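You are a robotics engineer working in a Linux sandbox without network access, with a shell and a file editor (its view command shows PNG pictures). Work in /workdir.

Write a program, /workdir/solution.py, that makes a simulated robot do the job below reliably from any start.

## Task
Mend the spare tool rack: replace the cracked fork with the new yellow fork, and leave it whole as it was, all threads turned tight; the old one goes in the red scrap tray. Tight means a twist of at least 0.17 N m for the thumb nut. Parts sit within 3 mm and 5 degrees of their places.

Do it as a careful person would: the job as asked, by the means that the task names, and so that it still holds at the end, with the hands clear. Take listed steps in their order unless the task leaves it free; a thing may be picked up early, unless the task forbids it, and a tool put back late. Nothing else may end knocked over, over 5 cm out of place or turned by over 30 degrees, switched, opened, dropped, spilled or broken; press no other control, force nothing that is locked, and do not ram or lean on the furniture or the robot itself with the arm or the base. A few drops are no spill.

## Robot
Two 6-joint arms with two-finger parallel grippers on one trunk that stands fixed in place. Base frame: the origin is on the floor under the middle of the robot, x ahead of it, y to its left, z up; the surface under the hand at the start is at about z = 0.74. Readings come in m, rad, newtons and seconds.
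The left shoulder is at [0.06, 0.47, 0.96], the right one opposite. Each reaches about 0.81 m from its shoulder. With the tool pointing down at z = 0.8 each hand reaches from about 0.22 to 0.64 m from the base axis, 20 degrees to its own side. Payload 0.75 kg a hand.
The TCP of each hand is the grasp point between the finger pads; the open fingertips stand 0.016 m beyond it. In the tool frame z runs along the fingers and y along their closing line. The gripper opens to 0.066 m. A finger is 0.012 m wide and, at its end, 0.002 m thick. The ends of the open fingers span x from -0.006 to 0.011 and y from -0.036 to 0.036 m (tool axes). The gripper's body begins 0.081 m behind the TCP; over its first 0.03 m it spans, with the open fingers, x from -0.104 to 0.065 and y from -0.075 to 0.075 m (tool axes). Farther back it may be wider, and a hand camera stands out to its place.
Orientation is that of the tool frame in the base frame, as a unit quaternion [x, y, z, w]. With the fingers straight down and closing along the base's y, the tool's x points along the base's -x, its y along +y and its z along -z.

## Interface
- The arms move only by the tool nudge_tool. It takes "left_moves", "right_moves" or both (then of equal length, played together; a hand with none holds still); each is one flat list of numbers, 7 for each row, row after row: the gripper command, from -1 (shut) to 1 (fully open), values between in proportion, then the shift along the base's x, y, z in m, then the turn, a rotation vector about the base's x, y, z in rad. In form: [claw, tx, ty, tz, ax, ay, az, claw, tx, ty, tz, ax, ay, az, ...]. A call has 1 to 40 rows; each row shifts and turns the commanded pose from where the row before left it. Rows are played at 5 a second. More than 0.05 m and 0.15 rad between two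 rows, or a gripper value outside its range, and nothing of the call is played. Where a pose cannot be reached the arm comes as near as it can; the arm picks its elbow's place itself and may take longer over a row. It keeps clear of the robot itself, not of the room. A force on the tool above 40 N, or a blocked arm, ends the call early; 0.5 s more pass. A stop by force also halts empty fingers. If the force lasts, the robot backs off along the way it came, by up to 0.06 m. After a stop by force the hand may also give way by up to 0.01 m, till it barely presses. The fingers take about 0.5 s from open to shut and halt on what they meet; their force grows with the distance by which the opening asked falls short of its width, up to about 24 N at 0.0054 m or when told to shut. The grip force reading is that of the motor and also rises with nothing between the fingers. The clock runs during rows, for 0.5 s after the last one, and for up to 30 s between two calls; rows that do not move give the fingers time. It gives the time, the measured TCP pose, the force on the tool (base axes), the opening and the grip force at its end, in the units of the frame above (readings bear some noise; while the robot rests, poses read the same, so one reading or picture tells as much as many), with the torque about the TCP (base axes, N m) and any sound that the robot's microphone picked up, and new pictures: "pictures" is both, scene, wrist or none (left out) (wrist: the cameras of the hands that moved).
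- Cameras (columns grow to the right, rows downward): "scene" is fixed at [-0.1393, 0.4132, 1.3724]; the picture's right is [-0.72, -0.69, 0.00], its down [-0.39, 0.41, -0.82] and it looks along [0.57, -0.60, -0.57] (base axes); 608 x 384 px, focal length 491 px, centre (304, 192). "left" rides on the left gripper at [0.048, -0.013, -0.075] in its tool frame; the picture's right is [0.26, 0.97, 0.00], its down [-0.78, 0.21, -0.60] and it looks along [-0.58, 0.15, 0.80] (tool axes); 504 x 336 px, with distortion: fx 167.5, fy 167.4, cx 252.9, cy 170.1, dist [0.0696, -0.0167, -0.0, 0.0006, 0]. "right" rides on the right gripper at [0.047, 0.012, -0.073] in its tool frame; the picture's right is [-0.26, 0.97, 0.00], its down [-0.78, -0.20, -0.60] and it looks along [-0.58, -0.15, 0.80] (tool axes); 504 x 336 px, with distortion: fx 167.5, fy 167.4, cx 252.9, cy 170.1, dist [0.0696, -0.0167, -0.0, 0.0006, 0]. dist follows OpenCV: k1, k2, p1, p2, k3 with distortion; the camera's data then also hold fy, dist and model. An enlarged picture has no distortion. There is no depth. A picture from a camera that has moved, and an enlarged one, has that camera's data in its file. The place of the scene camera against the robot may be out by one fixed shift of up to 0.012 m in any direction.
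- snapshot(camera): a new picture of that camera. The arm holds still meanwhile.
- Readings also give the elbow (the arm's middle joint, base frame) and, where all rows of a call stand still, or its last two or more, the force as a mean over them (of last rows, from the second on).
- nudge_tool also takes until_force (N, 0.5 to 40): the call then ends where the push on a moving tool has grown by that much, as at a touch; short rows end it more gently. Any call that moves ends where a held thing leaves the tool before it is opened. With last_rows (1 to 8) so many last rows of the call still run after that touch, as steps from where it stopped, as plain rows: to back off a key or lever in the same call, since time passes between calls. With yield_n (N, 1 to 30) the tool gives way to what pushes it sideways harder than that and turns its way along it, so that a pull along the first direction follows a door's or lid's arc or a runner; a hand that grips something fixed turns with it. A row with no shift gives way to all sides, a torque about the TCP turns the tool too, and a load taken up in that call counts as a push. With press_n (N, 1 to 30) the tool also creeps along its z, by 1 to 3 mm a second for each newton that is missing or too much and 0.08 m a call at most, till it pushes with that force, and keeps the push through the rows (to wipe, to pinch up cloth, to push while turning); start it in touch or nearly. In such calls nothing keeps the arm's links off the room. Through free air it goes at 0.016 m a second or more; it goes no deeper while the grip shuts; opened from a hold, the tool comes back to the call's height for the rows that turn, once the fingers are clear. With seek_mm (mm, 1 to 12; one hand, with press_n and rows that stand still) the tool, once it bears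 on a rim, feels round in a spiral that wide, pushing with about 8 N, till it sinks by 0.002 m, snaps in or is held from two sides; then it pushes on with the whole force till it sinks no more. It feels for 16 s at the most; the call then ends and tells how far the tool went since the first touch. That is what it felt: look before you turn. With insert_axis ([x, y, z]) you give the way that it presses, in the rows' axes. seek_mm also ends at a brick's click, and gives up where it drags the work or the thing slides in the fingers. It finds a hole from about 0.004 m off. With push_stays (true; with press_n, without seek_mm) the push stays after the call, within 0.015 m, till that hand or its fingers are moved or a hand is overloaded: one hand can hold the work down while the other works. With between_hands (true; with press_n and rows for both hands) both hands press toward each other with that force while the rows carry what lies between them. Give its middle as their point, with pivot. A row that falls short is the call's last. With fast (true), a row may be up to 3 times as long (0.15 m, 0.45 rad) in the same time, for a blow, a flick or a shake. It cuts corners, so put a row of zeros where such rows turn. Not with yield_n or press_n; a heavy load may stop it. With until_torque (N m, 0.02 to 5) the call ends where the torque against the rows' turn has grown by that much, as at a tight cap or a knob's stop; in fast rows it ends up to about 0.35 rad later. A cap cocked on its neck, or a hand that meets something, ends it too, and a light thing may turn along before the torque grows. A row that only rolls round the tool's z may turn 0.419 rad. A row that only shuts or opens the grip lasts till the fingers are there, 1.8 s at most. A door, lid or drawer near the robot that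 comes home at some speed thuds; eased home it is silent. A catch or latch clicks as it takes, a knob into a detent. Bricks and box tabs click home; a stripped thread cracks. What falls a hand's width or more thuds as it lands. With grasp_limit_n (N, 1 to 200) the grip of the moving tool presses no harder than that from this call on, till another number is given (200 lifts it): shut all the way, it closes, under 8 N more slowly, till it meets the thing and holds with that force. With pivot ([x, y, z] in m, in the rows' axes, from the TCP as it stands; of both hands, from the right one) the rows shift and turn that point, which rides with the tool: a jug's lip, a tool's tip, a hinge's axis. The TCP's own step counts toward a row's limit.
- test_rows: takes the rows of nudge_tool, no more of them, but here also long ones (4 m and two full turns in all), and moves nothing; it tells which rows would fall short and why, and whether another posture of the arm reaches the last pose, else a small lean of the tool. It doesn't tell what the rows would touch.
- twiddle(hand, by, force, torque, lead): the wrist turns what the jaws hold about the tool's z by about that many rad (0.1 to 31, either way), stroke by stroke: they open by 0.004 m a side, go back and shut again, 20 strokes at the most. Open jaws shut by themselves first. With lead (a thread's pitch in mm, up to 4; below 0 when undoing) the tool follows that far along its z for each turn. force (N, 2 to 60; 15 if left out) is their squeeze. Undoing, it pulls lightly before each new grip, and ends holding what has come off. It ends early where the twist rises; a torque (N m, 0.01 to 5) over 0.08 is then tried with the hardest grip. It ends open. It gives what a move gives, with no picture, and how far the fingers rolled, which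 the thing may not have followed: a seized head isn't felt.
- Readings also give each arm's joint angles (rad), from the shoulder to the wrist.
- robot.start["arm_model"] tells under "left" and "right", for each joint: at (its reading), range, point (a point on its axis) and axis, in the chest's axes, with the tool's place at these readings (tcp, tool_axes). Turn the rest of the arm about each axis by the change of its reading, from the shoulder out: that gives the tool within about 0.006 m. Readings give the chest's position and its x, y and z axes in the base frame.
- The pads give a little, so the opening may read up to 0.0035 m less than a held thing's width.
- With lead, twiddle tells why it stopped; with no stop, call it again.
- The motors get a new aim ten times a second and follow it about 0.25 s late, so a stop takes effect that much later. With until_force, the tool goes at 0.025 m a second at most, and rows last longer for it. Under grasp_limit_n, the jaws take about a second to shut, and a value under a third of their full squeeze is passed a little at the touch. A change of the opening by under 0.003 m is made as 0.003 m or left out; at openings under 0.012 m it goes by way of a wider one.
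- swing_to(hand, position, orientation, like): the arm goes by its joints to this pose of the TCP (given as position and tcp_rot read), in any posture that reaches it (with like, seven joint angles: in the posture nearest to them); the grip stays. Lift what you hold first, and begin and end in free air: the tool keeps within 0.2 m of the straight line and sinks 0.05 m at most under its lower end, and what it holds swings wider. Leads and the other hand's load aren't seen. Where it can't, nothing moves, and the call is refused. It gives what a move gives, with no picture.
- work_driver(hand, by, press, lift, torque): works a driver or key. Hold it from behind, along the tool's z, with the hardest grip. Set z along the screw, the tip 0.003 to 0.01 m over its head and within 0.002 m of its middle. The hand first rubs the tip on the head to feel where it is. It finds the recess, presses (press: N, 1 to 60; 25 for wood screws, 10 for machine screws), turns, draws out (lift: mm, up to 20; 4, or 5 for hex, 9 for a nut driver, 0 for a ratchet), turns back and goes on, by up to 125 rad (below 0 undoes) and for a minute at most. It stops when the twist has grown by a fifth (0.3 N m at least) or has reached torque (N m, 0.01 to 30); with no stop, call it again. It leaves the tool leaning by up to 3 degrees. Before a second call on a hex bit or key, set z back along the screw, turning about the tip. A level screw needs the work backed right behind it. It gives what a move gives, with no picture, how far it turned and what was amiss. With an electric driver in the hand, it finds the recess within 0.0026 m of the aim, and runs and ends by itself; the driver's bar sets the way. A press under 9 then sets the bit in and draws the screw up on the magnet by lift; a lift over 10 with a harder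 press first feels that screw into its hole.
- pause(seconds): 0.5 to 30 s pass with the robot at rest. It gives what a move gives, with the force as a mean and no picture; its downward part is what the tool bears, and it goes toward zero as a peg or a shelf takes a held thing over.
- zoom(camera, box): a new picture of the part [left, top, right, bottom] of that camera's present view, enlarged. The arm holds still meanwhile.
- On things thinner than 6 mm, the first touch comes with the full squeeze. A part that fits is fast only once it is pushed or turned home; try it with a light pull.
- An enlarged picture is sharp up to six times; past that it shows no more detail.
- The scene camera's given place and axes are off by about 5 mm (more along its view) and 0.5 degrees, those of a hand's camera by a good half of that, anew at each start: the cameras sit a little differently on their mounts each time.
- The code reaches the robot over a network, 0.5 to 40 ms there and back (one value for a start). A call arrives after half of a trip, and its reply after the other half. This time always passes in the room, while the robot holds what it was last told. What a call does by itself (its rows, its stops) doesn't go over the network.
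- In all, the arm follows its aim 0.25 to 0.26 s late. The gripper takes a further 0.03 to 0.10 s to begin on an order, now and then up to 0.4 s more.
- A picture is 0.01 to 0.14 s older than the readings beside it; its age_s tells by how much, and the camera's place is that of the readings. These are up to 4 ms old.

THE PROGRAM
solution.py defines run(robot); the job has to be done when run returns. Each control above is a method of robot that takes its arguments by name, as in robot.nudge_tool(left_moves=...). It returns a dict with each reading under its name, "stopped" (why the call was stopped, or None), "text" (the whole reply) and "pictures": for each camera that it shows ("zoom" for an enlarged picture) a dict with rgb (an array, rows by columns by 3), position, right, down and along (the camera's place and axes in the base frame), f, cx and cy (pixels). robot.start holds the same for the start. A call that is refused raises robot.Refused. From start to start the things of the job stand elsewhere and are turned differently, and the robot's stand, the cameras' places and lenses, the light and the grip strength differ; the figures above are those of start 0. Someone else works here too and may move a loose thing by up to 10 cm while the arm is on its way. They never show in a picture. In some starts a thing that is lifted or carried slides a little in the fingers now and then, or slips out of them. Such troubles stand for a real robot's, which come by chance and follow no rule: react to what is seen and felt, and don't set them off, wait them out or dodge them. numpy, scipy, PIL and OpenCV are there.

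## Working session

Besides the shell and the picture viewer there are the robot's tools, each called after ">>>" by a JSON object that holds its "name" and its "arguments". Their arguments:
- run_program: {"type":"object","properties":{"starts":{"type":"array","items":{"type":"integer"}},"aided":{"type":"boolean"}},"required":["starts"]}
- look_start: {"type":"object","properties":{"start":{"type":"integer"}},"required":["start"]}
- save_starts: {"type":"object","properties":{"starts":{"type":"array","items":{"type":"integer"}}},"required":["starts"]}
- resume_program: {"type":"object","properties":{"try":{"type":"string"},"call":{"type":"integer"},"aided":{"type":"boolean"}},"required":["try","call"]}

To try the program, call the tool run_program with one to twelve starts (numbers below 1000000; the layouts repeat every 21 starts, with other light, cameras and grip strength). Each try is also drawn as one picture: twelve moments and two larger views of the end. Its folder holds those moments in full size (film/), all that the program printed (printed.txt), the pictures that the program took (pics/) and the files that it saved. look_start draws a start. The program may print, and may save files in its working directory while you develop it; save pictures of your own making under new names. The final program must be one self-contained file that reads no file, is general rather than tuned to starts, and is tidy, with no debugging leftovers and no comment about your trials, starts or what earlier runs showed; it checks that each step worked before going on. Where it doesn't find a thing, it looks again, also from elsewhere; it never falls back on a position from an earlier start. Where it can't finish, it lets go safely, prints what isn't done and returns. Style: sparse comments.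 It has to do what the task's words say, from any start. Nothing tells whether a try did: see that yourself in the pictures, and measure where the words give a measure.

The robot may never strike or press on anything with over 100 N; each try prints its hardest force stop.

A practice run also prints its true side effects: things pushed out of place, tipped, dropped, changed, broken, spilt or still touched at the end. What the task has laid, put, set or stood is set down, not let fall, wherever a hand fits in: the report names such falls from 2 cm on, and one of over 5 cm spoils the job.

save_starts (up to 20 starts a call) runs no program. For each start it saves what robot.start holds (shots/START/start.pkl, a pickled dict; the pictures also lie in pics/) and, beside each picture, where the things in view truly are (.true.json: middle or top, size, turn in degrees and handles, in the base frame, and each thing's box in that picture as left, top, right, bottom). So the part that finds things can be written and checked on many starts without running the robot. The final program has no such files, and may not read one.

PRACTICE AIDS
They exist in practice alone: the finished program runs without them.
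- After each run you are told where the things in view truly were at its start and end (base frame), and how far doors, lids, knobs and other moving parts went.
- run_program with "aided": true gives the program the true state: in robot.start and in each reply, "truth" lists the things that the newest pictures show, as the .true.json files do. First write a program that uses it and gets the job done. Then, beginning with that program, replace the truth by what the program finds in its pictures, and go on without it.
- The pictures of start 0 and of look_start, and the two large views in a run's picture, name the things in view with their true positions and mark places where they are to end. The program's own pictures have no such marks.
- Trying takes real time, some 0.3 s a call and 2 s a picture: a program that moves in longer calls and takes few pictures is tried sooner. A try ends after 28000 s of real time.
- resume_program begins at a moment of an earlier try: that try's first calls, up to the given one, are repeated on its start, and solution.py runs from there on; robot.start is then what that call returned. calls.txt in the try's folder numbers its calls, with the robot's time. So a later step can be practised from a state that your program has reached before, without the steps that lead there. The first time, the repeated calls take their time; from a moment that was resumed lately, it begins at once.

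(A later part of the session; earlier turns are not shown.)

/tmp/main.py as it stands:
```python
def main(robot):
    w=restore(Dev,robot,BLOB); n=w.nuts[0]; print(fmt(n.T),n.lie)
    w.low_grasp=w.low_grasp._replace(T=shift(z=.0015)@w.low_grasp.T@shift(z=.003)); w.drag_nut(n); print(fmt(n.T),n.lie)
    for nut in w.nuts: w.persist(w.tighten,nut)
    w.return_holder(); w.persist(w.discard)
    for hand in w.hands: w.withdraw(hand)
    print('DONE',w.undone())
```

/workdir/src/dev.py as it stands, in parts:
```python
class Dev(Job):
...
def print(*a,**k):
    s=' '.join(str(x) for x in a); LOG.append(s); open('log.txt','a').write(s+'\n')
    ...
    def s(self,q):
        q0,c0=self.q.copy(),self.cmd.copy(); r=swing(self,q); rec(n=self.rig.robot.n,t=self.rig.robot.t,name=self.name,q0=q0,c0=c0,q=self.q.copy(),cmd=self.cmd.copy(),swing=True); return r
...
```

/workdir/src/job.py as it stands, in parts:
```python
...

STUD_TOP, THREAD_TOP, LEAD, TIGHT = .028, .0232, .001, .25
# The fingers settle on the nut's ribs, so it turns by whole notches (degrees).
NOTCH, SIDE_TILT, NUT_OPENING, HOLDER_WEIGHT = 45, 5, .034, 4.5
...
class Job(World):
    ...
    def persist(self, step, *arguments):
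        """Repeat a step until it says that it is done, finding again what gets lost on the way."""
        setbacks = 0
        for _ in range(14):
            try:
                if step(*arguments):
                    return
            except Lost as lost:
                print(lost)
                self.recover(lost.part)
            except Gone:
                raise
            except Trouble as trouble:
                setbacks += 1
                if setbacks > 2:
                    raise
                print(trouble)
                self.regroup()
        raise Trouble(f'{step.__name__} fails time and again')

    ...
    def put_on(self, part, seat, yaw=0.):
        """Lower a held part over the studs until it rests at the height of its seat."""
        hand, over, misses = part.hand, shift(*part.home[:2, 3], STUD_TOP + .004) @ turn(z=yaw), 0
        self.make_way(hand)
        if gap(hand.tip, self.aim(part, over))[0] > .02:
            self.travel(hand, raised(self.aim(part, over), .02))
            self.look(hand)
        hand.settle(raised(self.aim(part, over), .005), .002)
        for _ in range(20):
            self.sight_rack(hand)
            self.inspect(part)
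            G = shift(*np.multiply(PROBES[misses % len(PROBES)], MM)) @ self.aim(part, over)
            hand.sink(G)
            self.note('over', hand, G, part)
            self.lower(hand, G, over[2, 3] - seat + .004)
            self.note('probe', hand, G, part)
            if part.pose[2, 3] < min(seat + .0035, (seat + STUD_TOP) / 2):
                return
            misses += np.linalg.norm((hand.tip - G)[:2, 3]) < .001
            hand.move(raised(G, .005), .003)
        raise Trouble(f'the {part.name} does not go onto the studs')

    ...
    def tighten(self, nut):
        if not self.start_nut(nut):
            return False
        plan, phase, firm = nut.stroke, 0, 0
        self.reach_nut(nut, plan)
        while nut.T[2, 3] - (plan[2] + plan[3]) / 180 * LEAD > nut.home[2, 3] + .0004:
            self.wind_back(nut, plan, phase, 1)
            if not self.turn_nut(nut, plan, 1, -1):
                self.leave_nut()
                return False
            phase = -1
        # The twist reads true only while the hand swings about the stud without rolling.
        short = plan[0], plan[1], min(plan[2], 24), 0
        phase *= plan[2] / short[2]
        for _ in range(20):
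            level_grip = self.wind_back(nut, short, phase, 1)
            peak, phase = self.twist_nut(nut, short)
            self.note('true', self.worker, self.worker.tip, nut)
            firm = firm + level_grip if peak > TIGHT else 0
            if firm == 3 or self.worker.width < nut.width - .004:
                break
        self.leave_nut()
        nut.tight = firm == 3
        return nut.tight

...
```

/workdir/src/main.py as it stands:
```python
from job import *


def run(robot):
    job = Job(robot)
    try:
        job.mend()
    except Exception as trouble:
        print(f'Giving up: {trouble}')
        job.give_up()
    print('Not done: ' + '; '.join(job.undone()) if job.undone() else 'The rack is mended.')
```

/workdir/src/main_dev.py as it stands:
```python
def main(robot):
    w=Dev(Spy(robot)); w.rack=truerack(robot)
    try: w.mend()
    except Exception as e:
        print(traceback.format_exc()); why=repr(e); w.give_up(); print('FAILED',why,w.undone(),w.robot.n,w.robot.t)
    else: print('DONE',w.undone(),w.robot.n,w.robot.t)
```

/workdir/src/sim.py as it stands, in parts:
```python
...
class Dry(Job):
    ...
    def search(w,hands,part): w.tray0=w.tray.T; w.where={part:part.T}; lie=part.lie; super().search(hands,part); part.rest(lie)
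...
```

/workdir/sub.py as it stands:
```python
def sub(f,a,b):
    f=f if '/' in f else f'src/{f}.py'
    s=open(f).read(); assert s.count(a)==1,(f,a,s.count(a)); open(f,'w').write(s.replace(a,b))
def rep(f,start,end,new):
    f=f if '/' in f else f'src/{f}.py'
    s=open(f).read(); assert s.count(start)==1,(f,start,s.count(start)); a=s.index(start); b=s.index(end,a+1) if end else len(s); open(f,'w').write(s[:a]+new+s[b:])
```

```bash
cd /workdir && cat > seats.py <<'E'
import sys,re,glob
for f in sorted(sum((glob.glob(f'runs/{r}*/log.txt') for r in sys.argv[1:]),[])):
    out=[];cur=None;on=False
    for l in open(f):
        if l.startswith('==='): on='seat_holder' in l
        if not on: continue
        m=re.search(r'push (-?\d) ([\d.]+) +\[ *(\S+)',l)
        if m: cur=m.groups(); continue
        if cur: out.append('P%s:%s/%s'%cur); cur=None
        m=re.search(r'true yaw (\S+).*\| \[ *(\S+).*\| \[(.*)\]',l)
        if m: out.append('Y%s(%s)'%(m.group(1),re.sub(r".*yaw (\S+).*",r'\1',m.group(3))))
        if 'hand:' in l or l.startswith('the '): out.append('!'+l[:40].strip())
    if out: print(f.split('/')[1],len(out),' '.join(out))
E
python3 seats.py 03 04
```

```text
030_start0 3 !right hand: stopped in row 5 (right hand Y9.0(-171) Y1.0(-179)
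030_start16 14 !left hand: stopped in row 3 (left hand): !left hand: stopped in row 5 (left hand): !left hand: stopped in row 5 (left hand): !left hand: stopped in row 4 (left hand): !left hand: stopped in row 4 (left hand): !left hand: stopped in row 4 (left hand): !left hand: stopped in row 4 (left hand): !left hand: stopped in row 4 (left hand): !left hand: stopped in row 4 (left hand): !left hand: stopped in row 4 (left hand): !left hand: stopped in row 4 (left hand): !left hand: stopped in row 5 (left hand): !the tool holder is not seen in the fork !the tool holder is not seen in the fork
030_start5 2 Y-15.0(165) Y0.0(-180)
030_start6 2 Y16.0(-164) Y0.0(-180)
031_start16 4 Y2.5(-177) Y-1.0(179) Y2.0(-178) Y1.0(-179)
033_start100 1 Y2.0(-178)
033_start101 5 !right hand: stopped in row 4 (right hand !right hand: stopped in row 4 (right hand !right hand: stopped in row 6 (right hand Y16.5(-163) Y-0.5(-180)
033_start102 3 !right hand: stopped in row 4 (right hand Y17.0(-163) Y-0.5(-180)
033_start103 6 !left hand: stopped in row 5 (left hand): !left hand: stopped in row 1 (left hand): !left hand: stopped in row 6 (left hand): Y-32.0(148) Y-4.0(176) Y-1.0(179)
033_start104 3 !left hand: stopped in row 4 (left hand): Y-13.5(166) Y-0.5(-180)
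033_start105 2 Y11.0(-169) Y0.5(-179)
033_start106 2 Y-16.0(164) Y-1.5(179)
033_start107 2 !left hand: stopped in row 4 (left hand): Y0.0(-180)
033_start109 5 !right hand: stopped in row 3 (right hand !right hand: stopped in row 5 (right hand !right hand: stopped in row 5 (right hand Y12.5(-167) Y-0.5(179)
033_start110 4 !left hand: stopped in row 5 (left hand): !left hand: stopped in row 3 (left hand): Y-14.0(166) Y-1.5(178)
034_start105 6 !right hand: stopped in row 4 (right hand !right hand: stopped in row 5 (right hand !right hand: stopped in row 5 (right hand !right hand: stopped in row 4 (right hand Y16.0(-164) Y0.0(-180)
034_start106 2 Y-15.0(165) Y0.0(-180)
034_start109 13 !right hand: stopped in row 4 (right hand !right hand: stopped in row 4 (right hand !right hand: stopped in row 4 (right hand !right hand: stopped in row 5 (right hand !right hand: stopped in row 5 (right hand !right hand: stopped in row 3 (right hand !right hand: stopped in row 3 (right hand !right hand: stopped in row 5 (right hand !right hand: stopped in row 5 (right hand !right hand: stopped in row 4 (right hand !right hand: stopped in row 5 (right hand Y12.5(-168) Y0.0(-180)
034_start111 2 Y12.5(-167) Y0.0(-180)
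036_start102 10 !right hand: stopped in row 4 (right hand !right hand: stopped in row 6 (right hand !right hand: stopped in row 5 (right hand !right hand: stopped in row 4 (right hand !right hand: stopped in row 4 (right hand !right hand: stopped in row 5 (right hand !right hand: stopped in row 4 (right hand !right hand: stopped in row 4 (right hand Y14.0(-166) Y0.0(-180)
036_start108 6 !right hand: stopped in row 4 (right hand !right hand: stopped in row 5 (right hand !right hand: stopped in row 5 (right hand !right hand: stopped in row 4 (right hand Y13.0(-167) Y0.5(-179)
036_start113 2 !the tool holder is not seen in the fork !the tool holder is not seen in the fork
036_start115 2 Y-10.5(170) Y0.0(-180)
037_start102 6 !right hand: stopped in row 4 (right hand !right hand: stopped in row 6 (right hand !right hand: stopped in row 5 (right hand !right hand: stopped in row 5 (right hand !the tool holder is not seen in the fork Y-1.5(179)
038_start102 2 Y19.5(-160) Y0.0(-180)
039_start102 33 !right hand: stopped in row 4 (right hand !right hand: stopped in row 5 (right hand Y15.0(-165) Y0.0(-180) !right hand: stopped in row 4 (right hand Y19.0(-161) Y0.5(-179) Y11.5(-169) Y0.0(-180) !right hand: stopped in row 4 (right hand !right hand: stopped in row 4 (right hand !right hand: stopped in row 4 (right hand !right hand: stopped in row 5 (right hand !right hand: stopped in row 4 (right hand !right hand: stopped in row 4 (right hand Y13.0(-167) Y0.0(-180) !right hand: stopped in row 4 (right hand !right hand: stopped in row 4 (right hand !right hand: stopped in row 4 (right hand Y12.0(-168) Y-0.5(-180) Y16.0(-164) Y0.5(-179) !right hand: stopped in row 2 (right hand Y-0.5(-180) !right hand: stopped in row 4 (right hand !right hand: stopped in row 5 (right hand !right hand: stopped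 in row 4 (right hand !right hand: stopped in row 4 (right hand !right hand: stopped in row 5 (right hand Y20.0(-160) Y0.0(-180)
040_start102 14 Y12.0(-168) Y0.5(-179) !right hand: stopped in row 5 (right hand Y30.5(-149) Y0.0(-180) !right hand: stopped in row 4 (right hand Y18.5(-161) Y0.5(-180) !right hand: stopped in row 5 (right hand Y34.0(-145) Y6.5(-173) Y0.0(-180) !the tool holder is not seen in the fork !the tool holder is not seen in the fork
041_start102 18 P0:7.5/0.5 P-1:7.5/0.6 P1:7.5/-0. P-1:4.5/13.7 P0:3.0/0.2 Y-0.5(-180) P0:7.5/0.9 P-1:7.5/39.8 P0:3.0/0.2 Y29.0(-151) Y-0.5(-180) P1:7.5/0.7 P-1:7.5/0.6 P0:7.5/0.2 P-1:7.5/0.1 P0:3.0/0.3 Y29.5(-150) Y0.5(-179)
045_start117 8 P0:7.5/0.5 P-1:6.0/16.7 P1:7.5/0. P-1:6.0/31.1 P0:3.0/0.3 Y31.5(-148) Y2.5(-177) Y0.5(-179)
045_start118 7 P0:7.5/0.5 P-1:6.0/29.3 P1:7.5/0.1 P-1:4.5/10.4 P0:3.0/0.2 Y29.0(-151) Y0.5(-179)
045_start119 3 P0:6.0/18.1 Y-16.5(164) Y-0.5(-180)
045_start121 4 P0:7.5/0.4 P1:3.0/8.5 P0:3.0/0.2 Y-0.5(179)
045_start123 5 P0:7.5/0.7 P-1:6.0/33.7 P1:6.0/13.3 Y27.5(-153) Y-0.5(-180)
045_start125 5 P0:7.5/0.5 P1:6.0/16.3 P0:3.0/0.4 Y-24.5(156) Y0.0(-180)
048_start122 6 P0:7.5/0.5 P-1:7.5/0.6 P1:6.0/11.8 P-1:4.5/12.2 P0:3.0/0.2 Y-0.5(-180)
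```

```bash
cd /workdir && cat twists.py; python3 twists.py 045 048 2>&1 | cut -c1-250 | head -60
```

```text
import sys,glob,re
for d in sorted(glob.glob(f'runs/{sys.argv[1]}*')):
    try: L=open(d+'/log.txt').read().split('\n')
    except OSError: continue
    out=[];cur=None;on=False
    for l in L:
        if l.startswith('==='):
            if out: print(d[5:],' '.join(out))
            out=[];cur=None;on='tighten' in l
        m=re.search(r'twist (-?[\d.]+)',l)
        if m: cur=max(cur or -9,float(m.group(1)))
        m=re.search(r" true .*yaw (-?\d+) tilt",l)
        if on and m and cur is not None: out.append('%.2f@%s'%(cur,m.group(1))); cur=None
045_start116 -0.06@-109 0.19@-143 0.38@-152 0.35@-153 0.33@-154
045_start116 0.01@113 0.05@64 0.06@15 0.08@-43 0.06@-89 0.09@-133 0.44@-148 0.40@-148 0.44@-149
045_start117 0.05@-111 0.02@-163 0.04@140 0.33@122 0.33@120 0.32@119
045_start117 0.05@157 0.07@105 0.07@48 0.03@0 0.34@-22 0.30@-24 0.34@-25
045_start118 -0.02@10 0.04@-36 0.25@-78 0.25@-79 0.21@-80 0.27@-81 0.16@-81 0.17@-82 0.17@-82 0.25@-83 0.13@-83 0.17@-84 0.28@-84 0.39@-85 0.26@-85
045_start118 0.10@-72 0.16@-102 0.33@-116 0.33@-117 0.21@-117 0.24@-118 0.20@-118 0.20@-118 0.19@-119 0.17@-119 0.15@-119 0.24@-120 0.16@-120 0.18@-120 0.17@-121 0.14@-121 0.30@-121 0.18@-122 0.15@-122 0.20@-122 0.14@-123 0.21@-123 0.18@-123 0.28@-12
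045_start119 0.05@-56 0.06@-105 0.06@-154 0.03@151 0.04@103 0.05@58 0.07@13 0.08@-32 0.31@-50 0.34@-53 0.30@-53
045_start119 0.05@169 0.08@121 0.09@71 0.08@20 0.34@-20 0.34@-21 0.29@-24
045_start121 0.12@124 0.11@74 0.07@25 0.06@-29 0.28@-64 0.31@-64 0.32@-65
045_start121 0.10@125 0.04@76 0.04@26 0.06@-23 0.29@-51 0.30@-52 0.31@-53
045_start123 -0.07@27 0.05@-10 0.34@-23 0.27@-25 0.23@-26 0.21@-27 0.36@-28 0.31@-29 0.23@-30 0.30@-32 0.27@-33 0.29@-34
045_start123 0.04@-36 0.05@-67 0.06@-96 0.38@-114 0.42@-116 0.39@-116
045_start125 0.08@-26 0.30@-64 0.46@-73 0.28@-73
045_start125 0.05@-50 0.04@-97 0.03@-141 0.42@-169 0.47@-173 0.36@-174
```

```bash
cd /workdir && grep "plan" runs/045_start118/log.txt | cut -c1-80; awk '/=== tighten/{k++} k==2' runs/045_start118/log.txt | grep "twist\|ready\| true " | awk '{ if ($3=="twist") printf "%s/%s ",$4,$NF; else if ($3=="ready") printf "\nR%s ", substr($0,index($0,"["),17); else printf " | %s", substr($0,index($0,"yaw"),9)}' | sed 's/w//g' | tail -32 | cut -c1-200; cat /tmp/mcnut3.txt | grep -v "^the thumb" | cut -c1-200
```

```text
131   275 plan (32, np.float64(48.0), np.float64(18.0), np.float64(4.5)) [0. 0. 
314   684 plan (32, np.float64(9.0), np.float64(15.0), np.float64(7.5)) [0. 0. 0
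R[-0.1 -0.8 -1.1]  0.19/20.9 0.10/20.9 -0.04/20.6 -0.04/20.0 0.12/19.4  | ya -119 
R[ 0.3 -0.6  0.4]  0.11/20.9 0.11/20.9 -0.02/20.6 -0.08/20.0 0.17/19.4  | ya -119 
R[-0.4 -0.1 -0.9]  0.13/20.9 0.06/20.9 0.07/20.6 -0.07/20.0 0.15/19.4  | ya -119 
R[-0.1 -0.4 -1.3]  0.24/20.9 0.04/20.9 0.03/20.6 -0.08/20.0 0.05/19.4  | ya -120 
R[ 0.4 -0.2 -0.9]  0.16/20.9 0.04/20.9 -0.02/20.6 -0.03/20.0 0.11/19.7  | ya -120 
R[ 0.  -0.8  0.3]  0.18/20.9 0.13/20.9 0.03/20.6 -0.06/20.0 0.10/19.4  | ya -120 
R[ 0.3 -0.9 -0. ]  0.17/20.9 0.06/20.9 0.06/20.6 -0.04/20.0 0.01/19.4  | ya -121 
R[-0.5 -0.4 -1.1]  0.14/20.9 0.10/20.9 0.02/20.6 -0.04/20.3 -0.06/19.7  | ya -121 
R[-0.   0.1 -1. ]  0.30/20.9 0.13/20.9  | ya -121 
R[-0.3 -0.6 -1.2]  0.18/20.6 0.13/20.9 0.05/20.6 -0.02/20.3 -0.01/19.7  | ya -122 
R[ 0.3  0.1 -0.4]  0.15/20.9 0.08/20.9 0.03/20.6 -0.04/20.3 -0.01/19.7  | ya -122 
R[-0.5 -0.9 -0.2]  0.20/20.6 0.09/20.9 0.07/20.6 -0.07/20.3 -0.05/19.7  | ya -122 
R[-0.3 -1.   0.1]  0.10/20.6 0.14/20.9 0.02/20.6 0.02/20.3 -0.06/19.7  | ya -123 
R[-0.4 -0.8 -0.7]  0.21/20.6 0.18/20.9 0.03/20.6 0.03/20.3 -0.04/19.7  | ya -123 
R[-1.   0.4 -0.6]  0.18/20.6 0.12/20.9 0.09/20.6 0.02/20.3 -0.01/19.7  | ya -123 
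R[ 0.1 -1.6 -0.8]  0.28/20.6 0.17/20.9  | ya -123 
R[-0.6 -0.1 -1. ]  0.20/20.6 0.19/20.9 0.06/20.9 -0.00/20.3 -0.03/19.7  | ya -124 
R[-0.8 -0.1 -1.2]  0.21/20.6 0.15/20.9 0.06/20.9 -0.02/20.6 -0.03/19.7  | ya -124 
R[-0.5 -0.8 -0.7]  0.13/20.6 0.21/20.9 0.12/20.9 0.05/20.6 -0.02/20.0  | ya -124 
R[ 0.3 -0.8 -0. ]  0.17/20.6 0.16/20.9 0.03/20.9 0.02/20.6 0.03/20.0  | ya -125 
R[-0.2  0.3 -0.2]  0.19/20.6 0.16/20.9 0.10/20.9 0.03/20.6 -0.05/20.0  | ya -125 
R[-0.7 -0.2 -1.1]  0.18/20.6 0.18/20.9 0.05/20.9 0.04/20.6 -0.03/20.0  | ya -126 
R[-0.2 -0.2 -1.2]  0.27/20.6 0.16/20.9  | ya -126 
R[-0.2 -0.4 -1.4]  0.25/20.6 0.23/20.9 0.16/20.9  | ya -126 
R[-0.5  0.7 -0. ]  0.20/20.6 0.20/20.9 0.16/20.9 0.03/20.6 -0.04/20.0  | ya -127 
R[-0.2 -0.1 -0.2]  0.29/20.3 0.20/20.9  | ya -127 
R[-0.2 -0.2 -0.3]  0.23/20.3 0.17/20.9 0.12/20.9 0.09/20.6 0.02/20.3  | ya -128 
R[-0.4 -0.4 -0.8]  0.24/20.3 0.22/20.6 0.20/20.9 0.11/20.6 -0.02/20.3  | ya -129 
R[-0.  -1.  -0.6]  0.24/20.3 0.23/20.6 0.11/20.9 0.11/20.6 0.00/20.3  | ya -129 
R[ 0.6 -0.9 -0.3]  0.32/20.3 0.20/20.6  | ya -130 
R[ 0.  -0.9 -1.1]  0.31/20.3 0.21/20.6  | ya -130 
R[ 0.  -1.  -0.4]  0.25/20.3 0.29/20.6 0.16/20.9  | ya -131  | ya 169 t | ya 169 t | ya 169 t | ya 169 t | ya 169 t | ya 169 t | ya 169 t | ya 169 t | ya 169 t | ya 169 t | ya 169 t | ya 170 t | ya 29
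```

```bash
cd /workdir && PYTHONPATH=. python3 - <<'E'
from sub import *
sub('src/job.py',"STUD_TOP, THREAD_TOP, LEAD, TIGHT = .028, .0232, .001, .25\n","STUD_TOP, THREAD_TOP, LEAD = .028, .0232, .001\n# Twist readings (N m) of a nut that runs freely and of a tight one; the wrist's friction adds about 0.05.\nFREE, TIGHT = .12, .25\n")
sub('src/job.py',"firm = firm + level_grip if peak > TIGHT else 0","firm = firm + (level_grip and peak > TIGHT) if peak > FREE else 0")
sub('src/job.py',"""        for _ in range(14):
            try:""","""        for _ in range(20):
            try:""")
E
cp src/main_dev.py /tmp/main.py; sh mk.sh; cat /tmp/mcnut3.txt | grep -v "^the thumb" | cut -c1-200
```

```text
0 lie 1 ok [-61.7, 25.8] 1.1 cpu 22 worst 6 r:thumb (-144,-98) r:thumb (-146,-118) r:thumb (-165,-160) r:thumb
1 lie 1 ok [-59.2, 4.8] 169.8 cpu 20 worst 16 dragnut True (-78,61) l:thumb (-145,179) l:thumb
1 lie 1 ok [-81.0, 28.2] -139.6 cpu 14 worst 12 dragnut True (-127,65) l:thumb (-145,179) l:thumb
2 lie 1 ok [-111.7, 64.9] 60.2 cpu 14 worst 9 l:thumb (-145,81) l:thumb (-145,179) l:thumb
```

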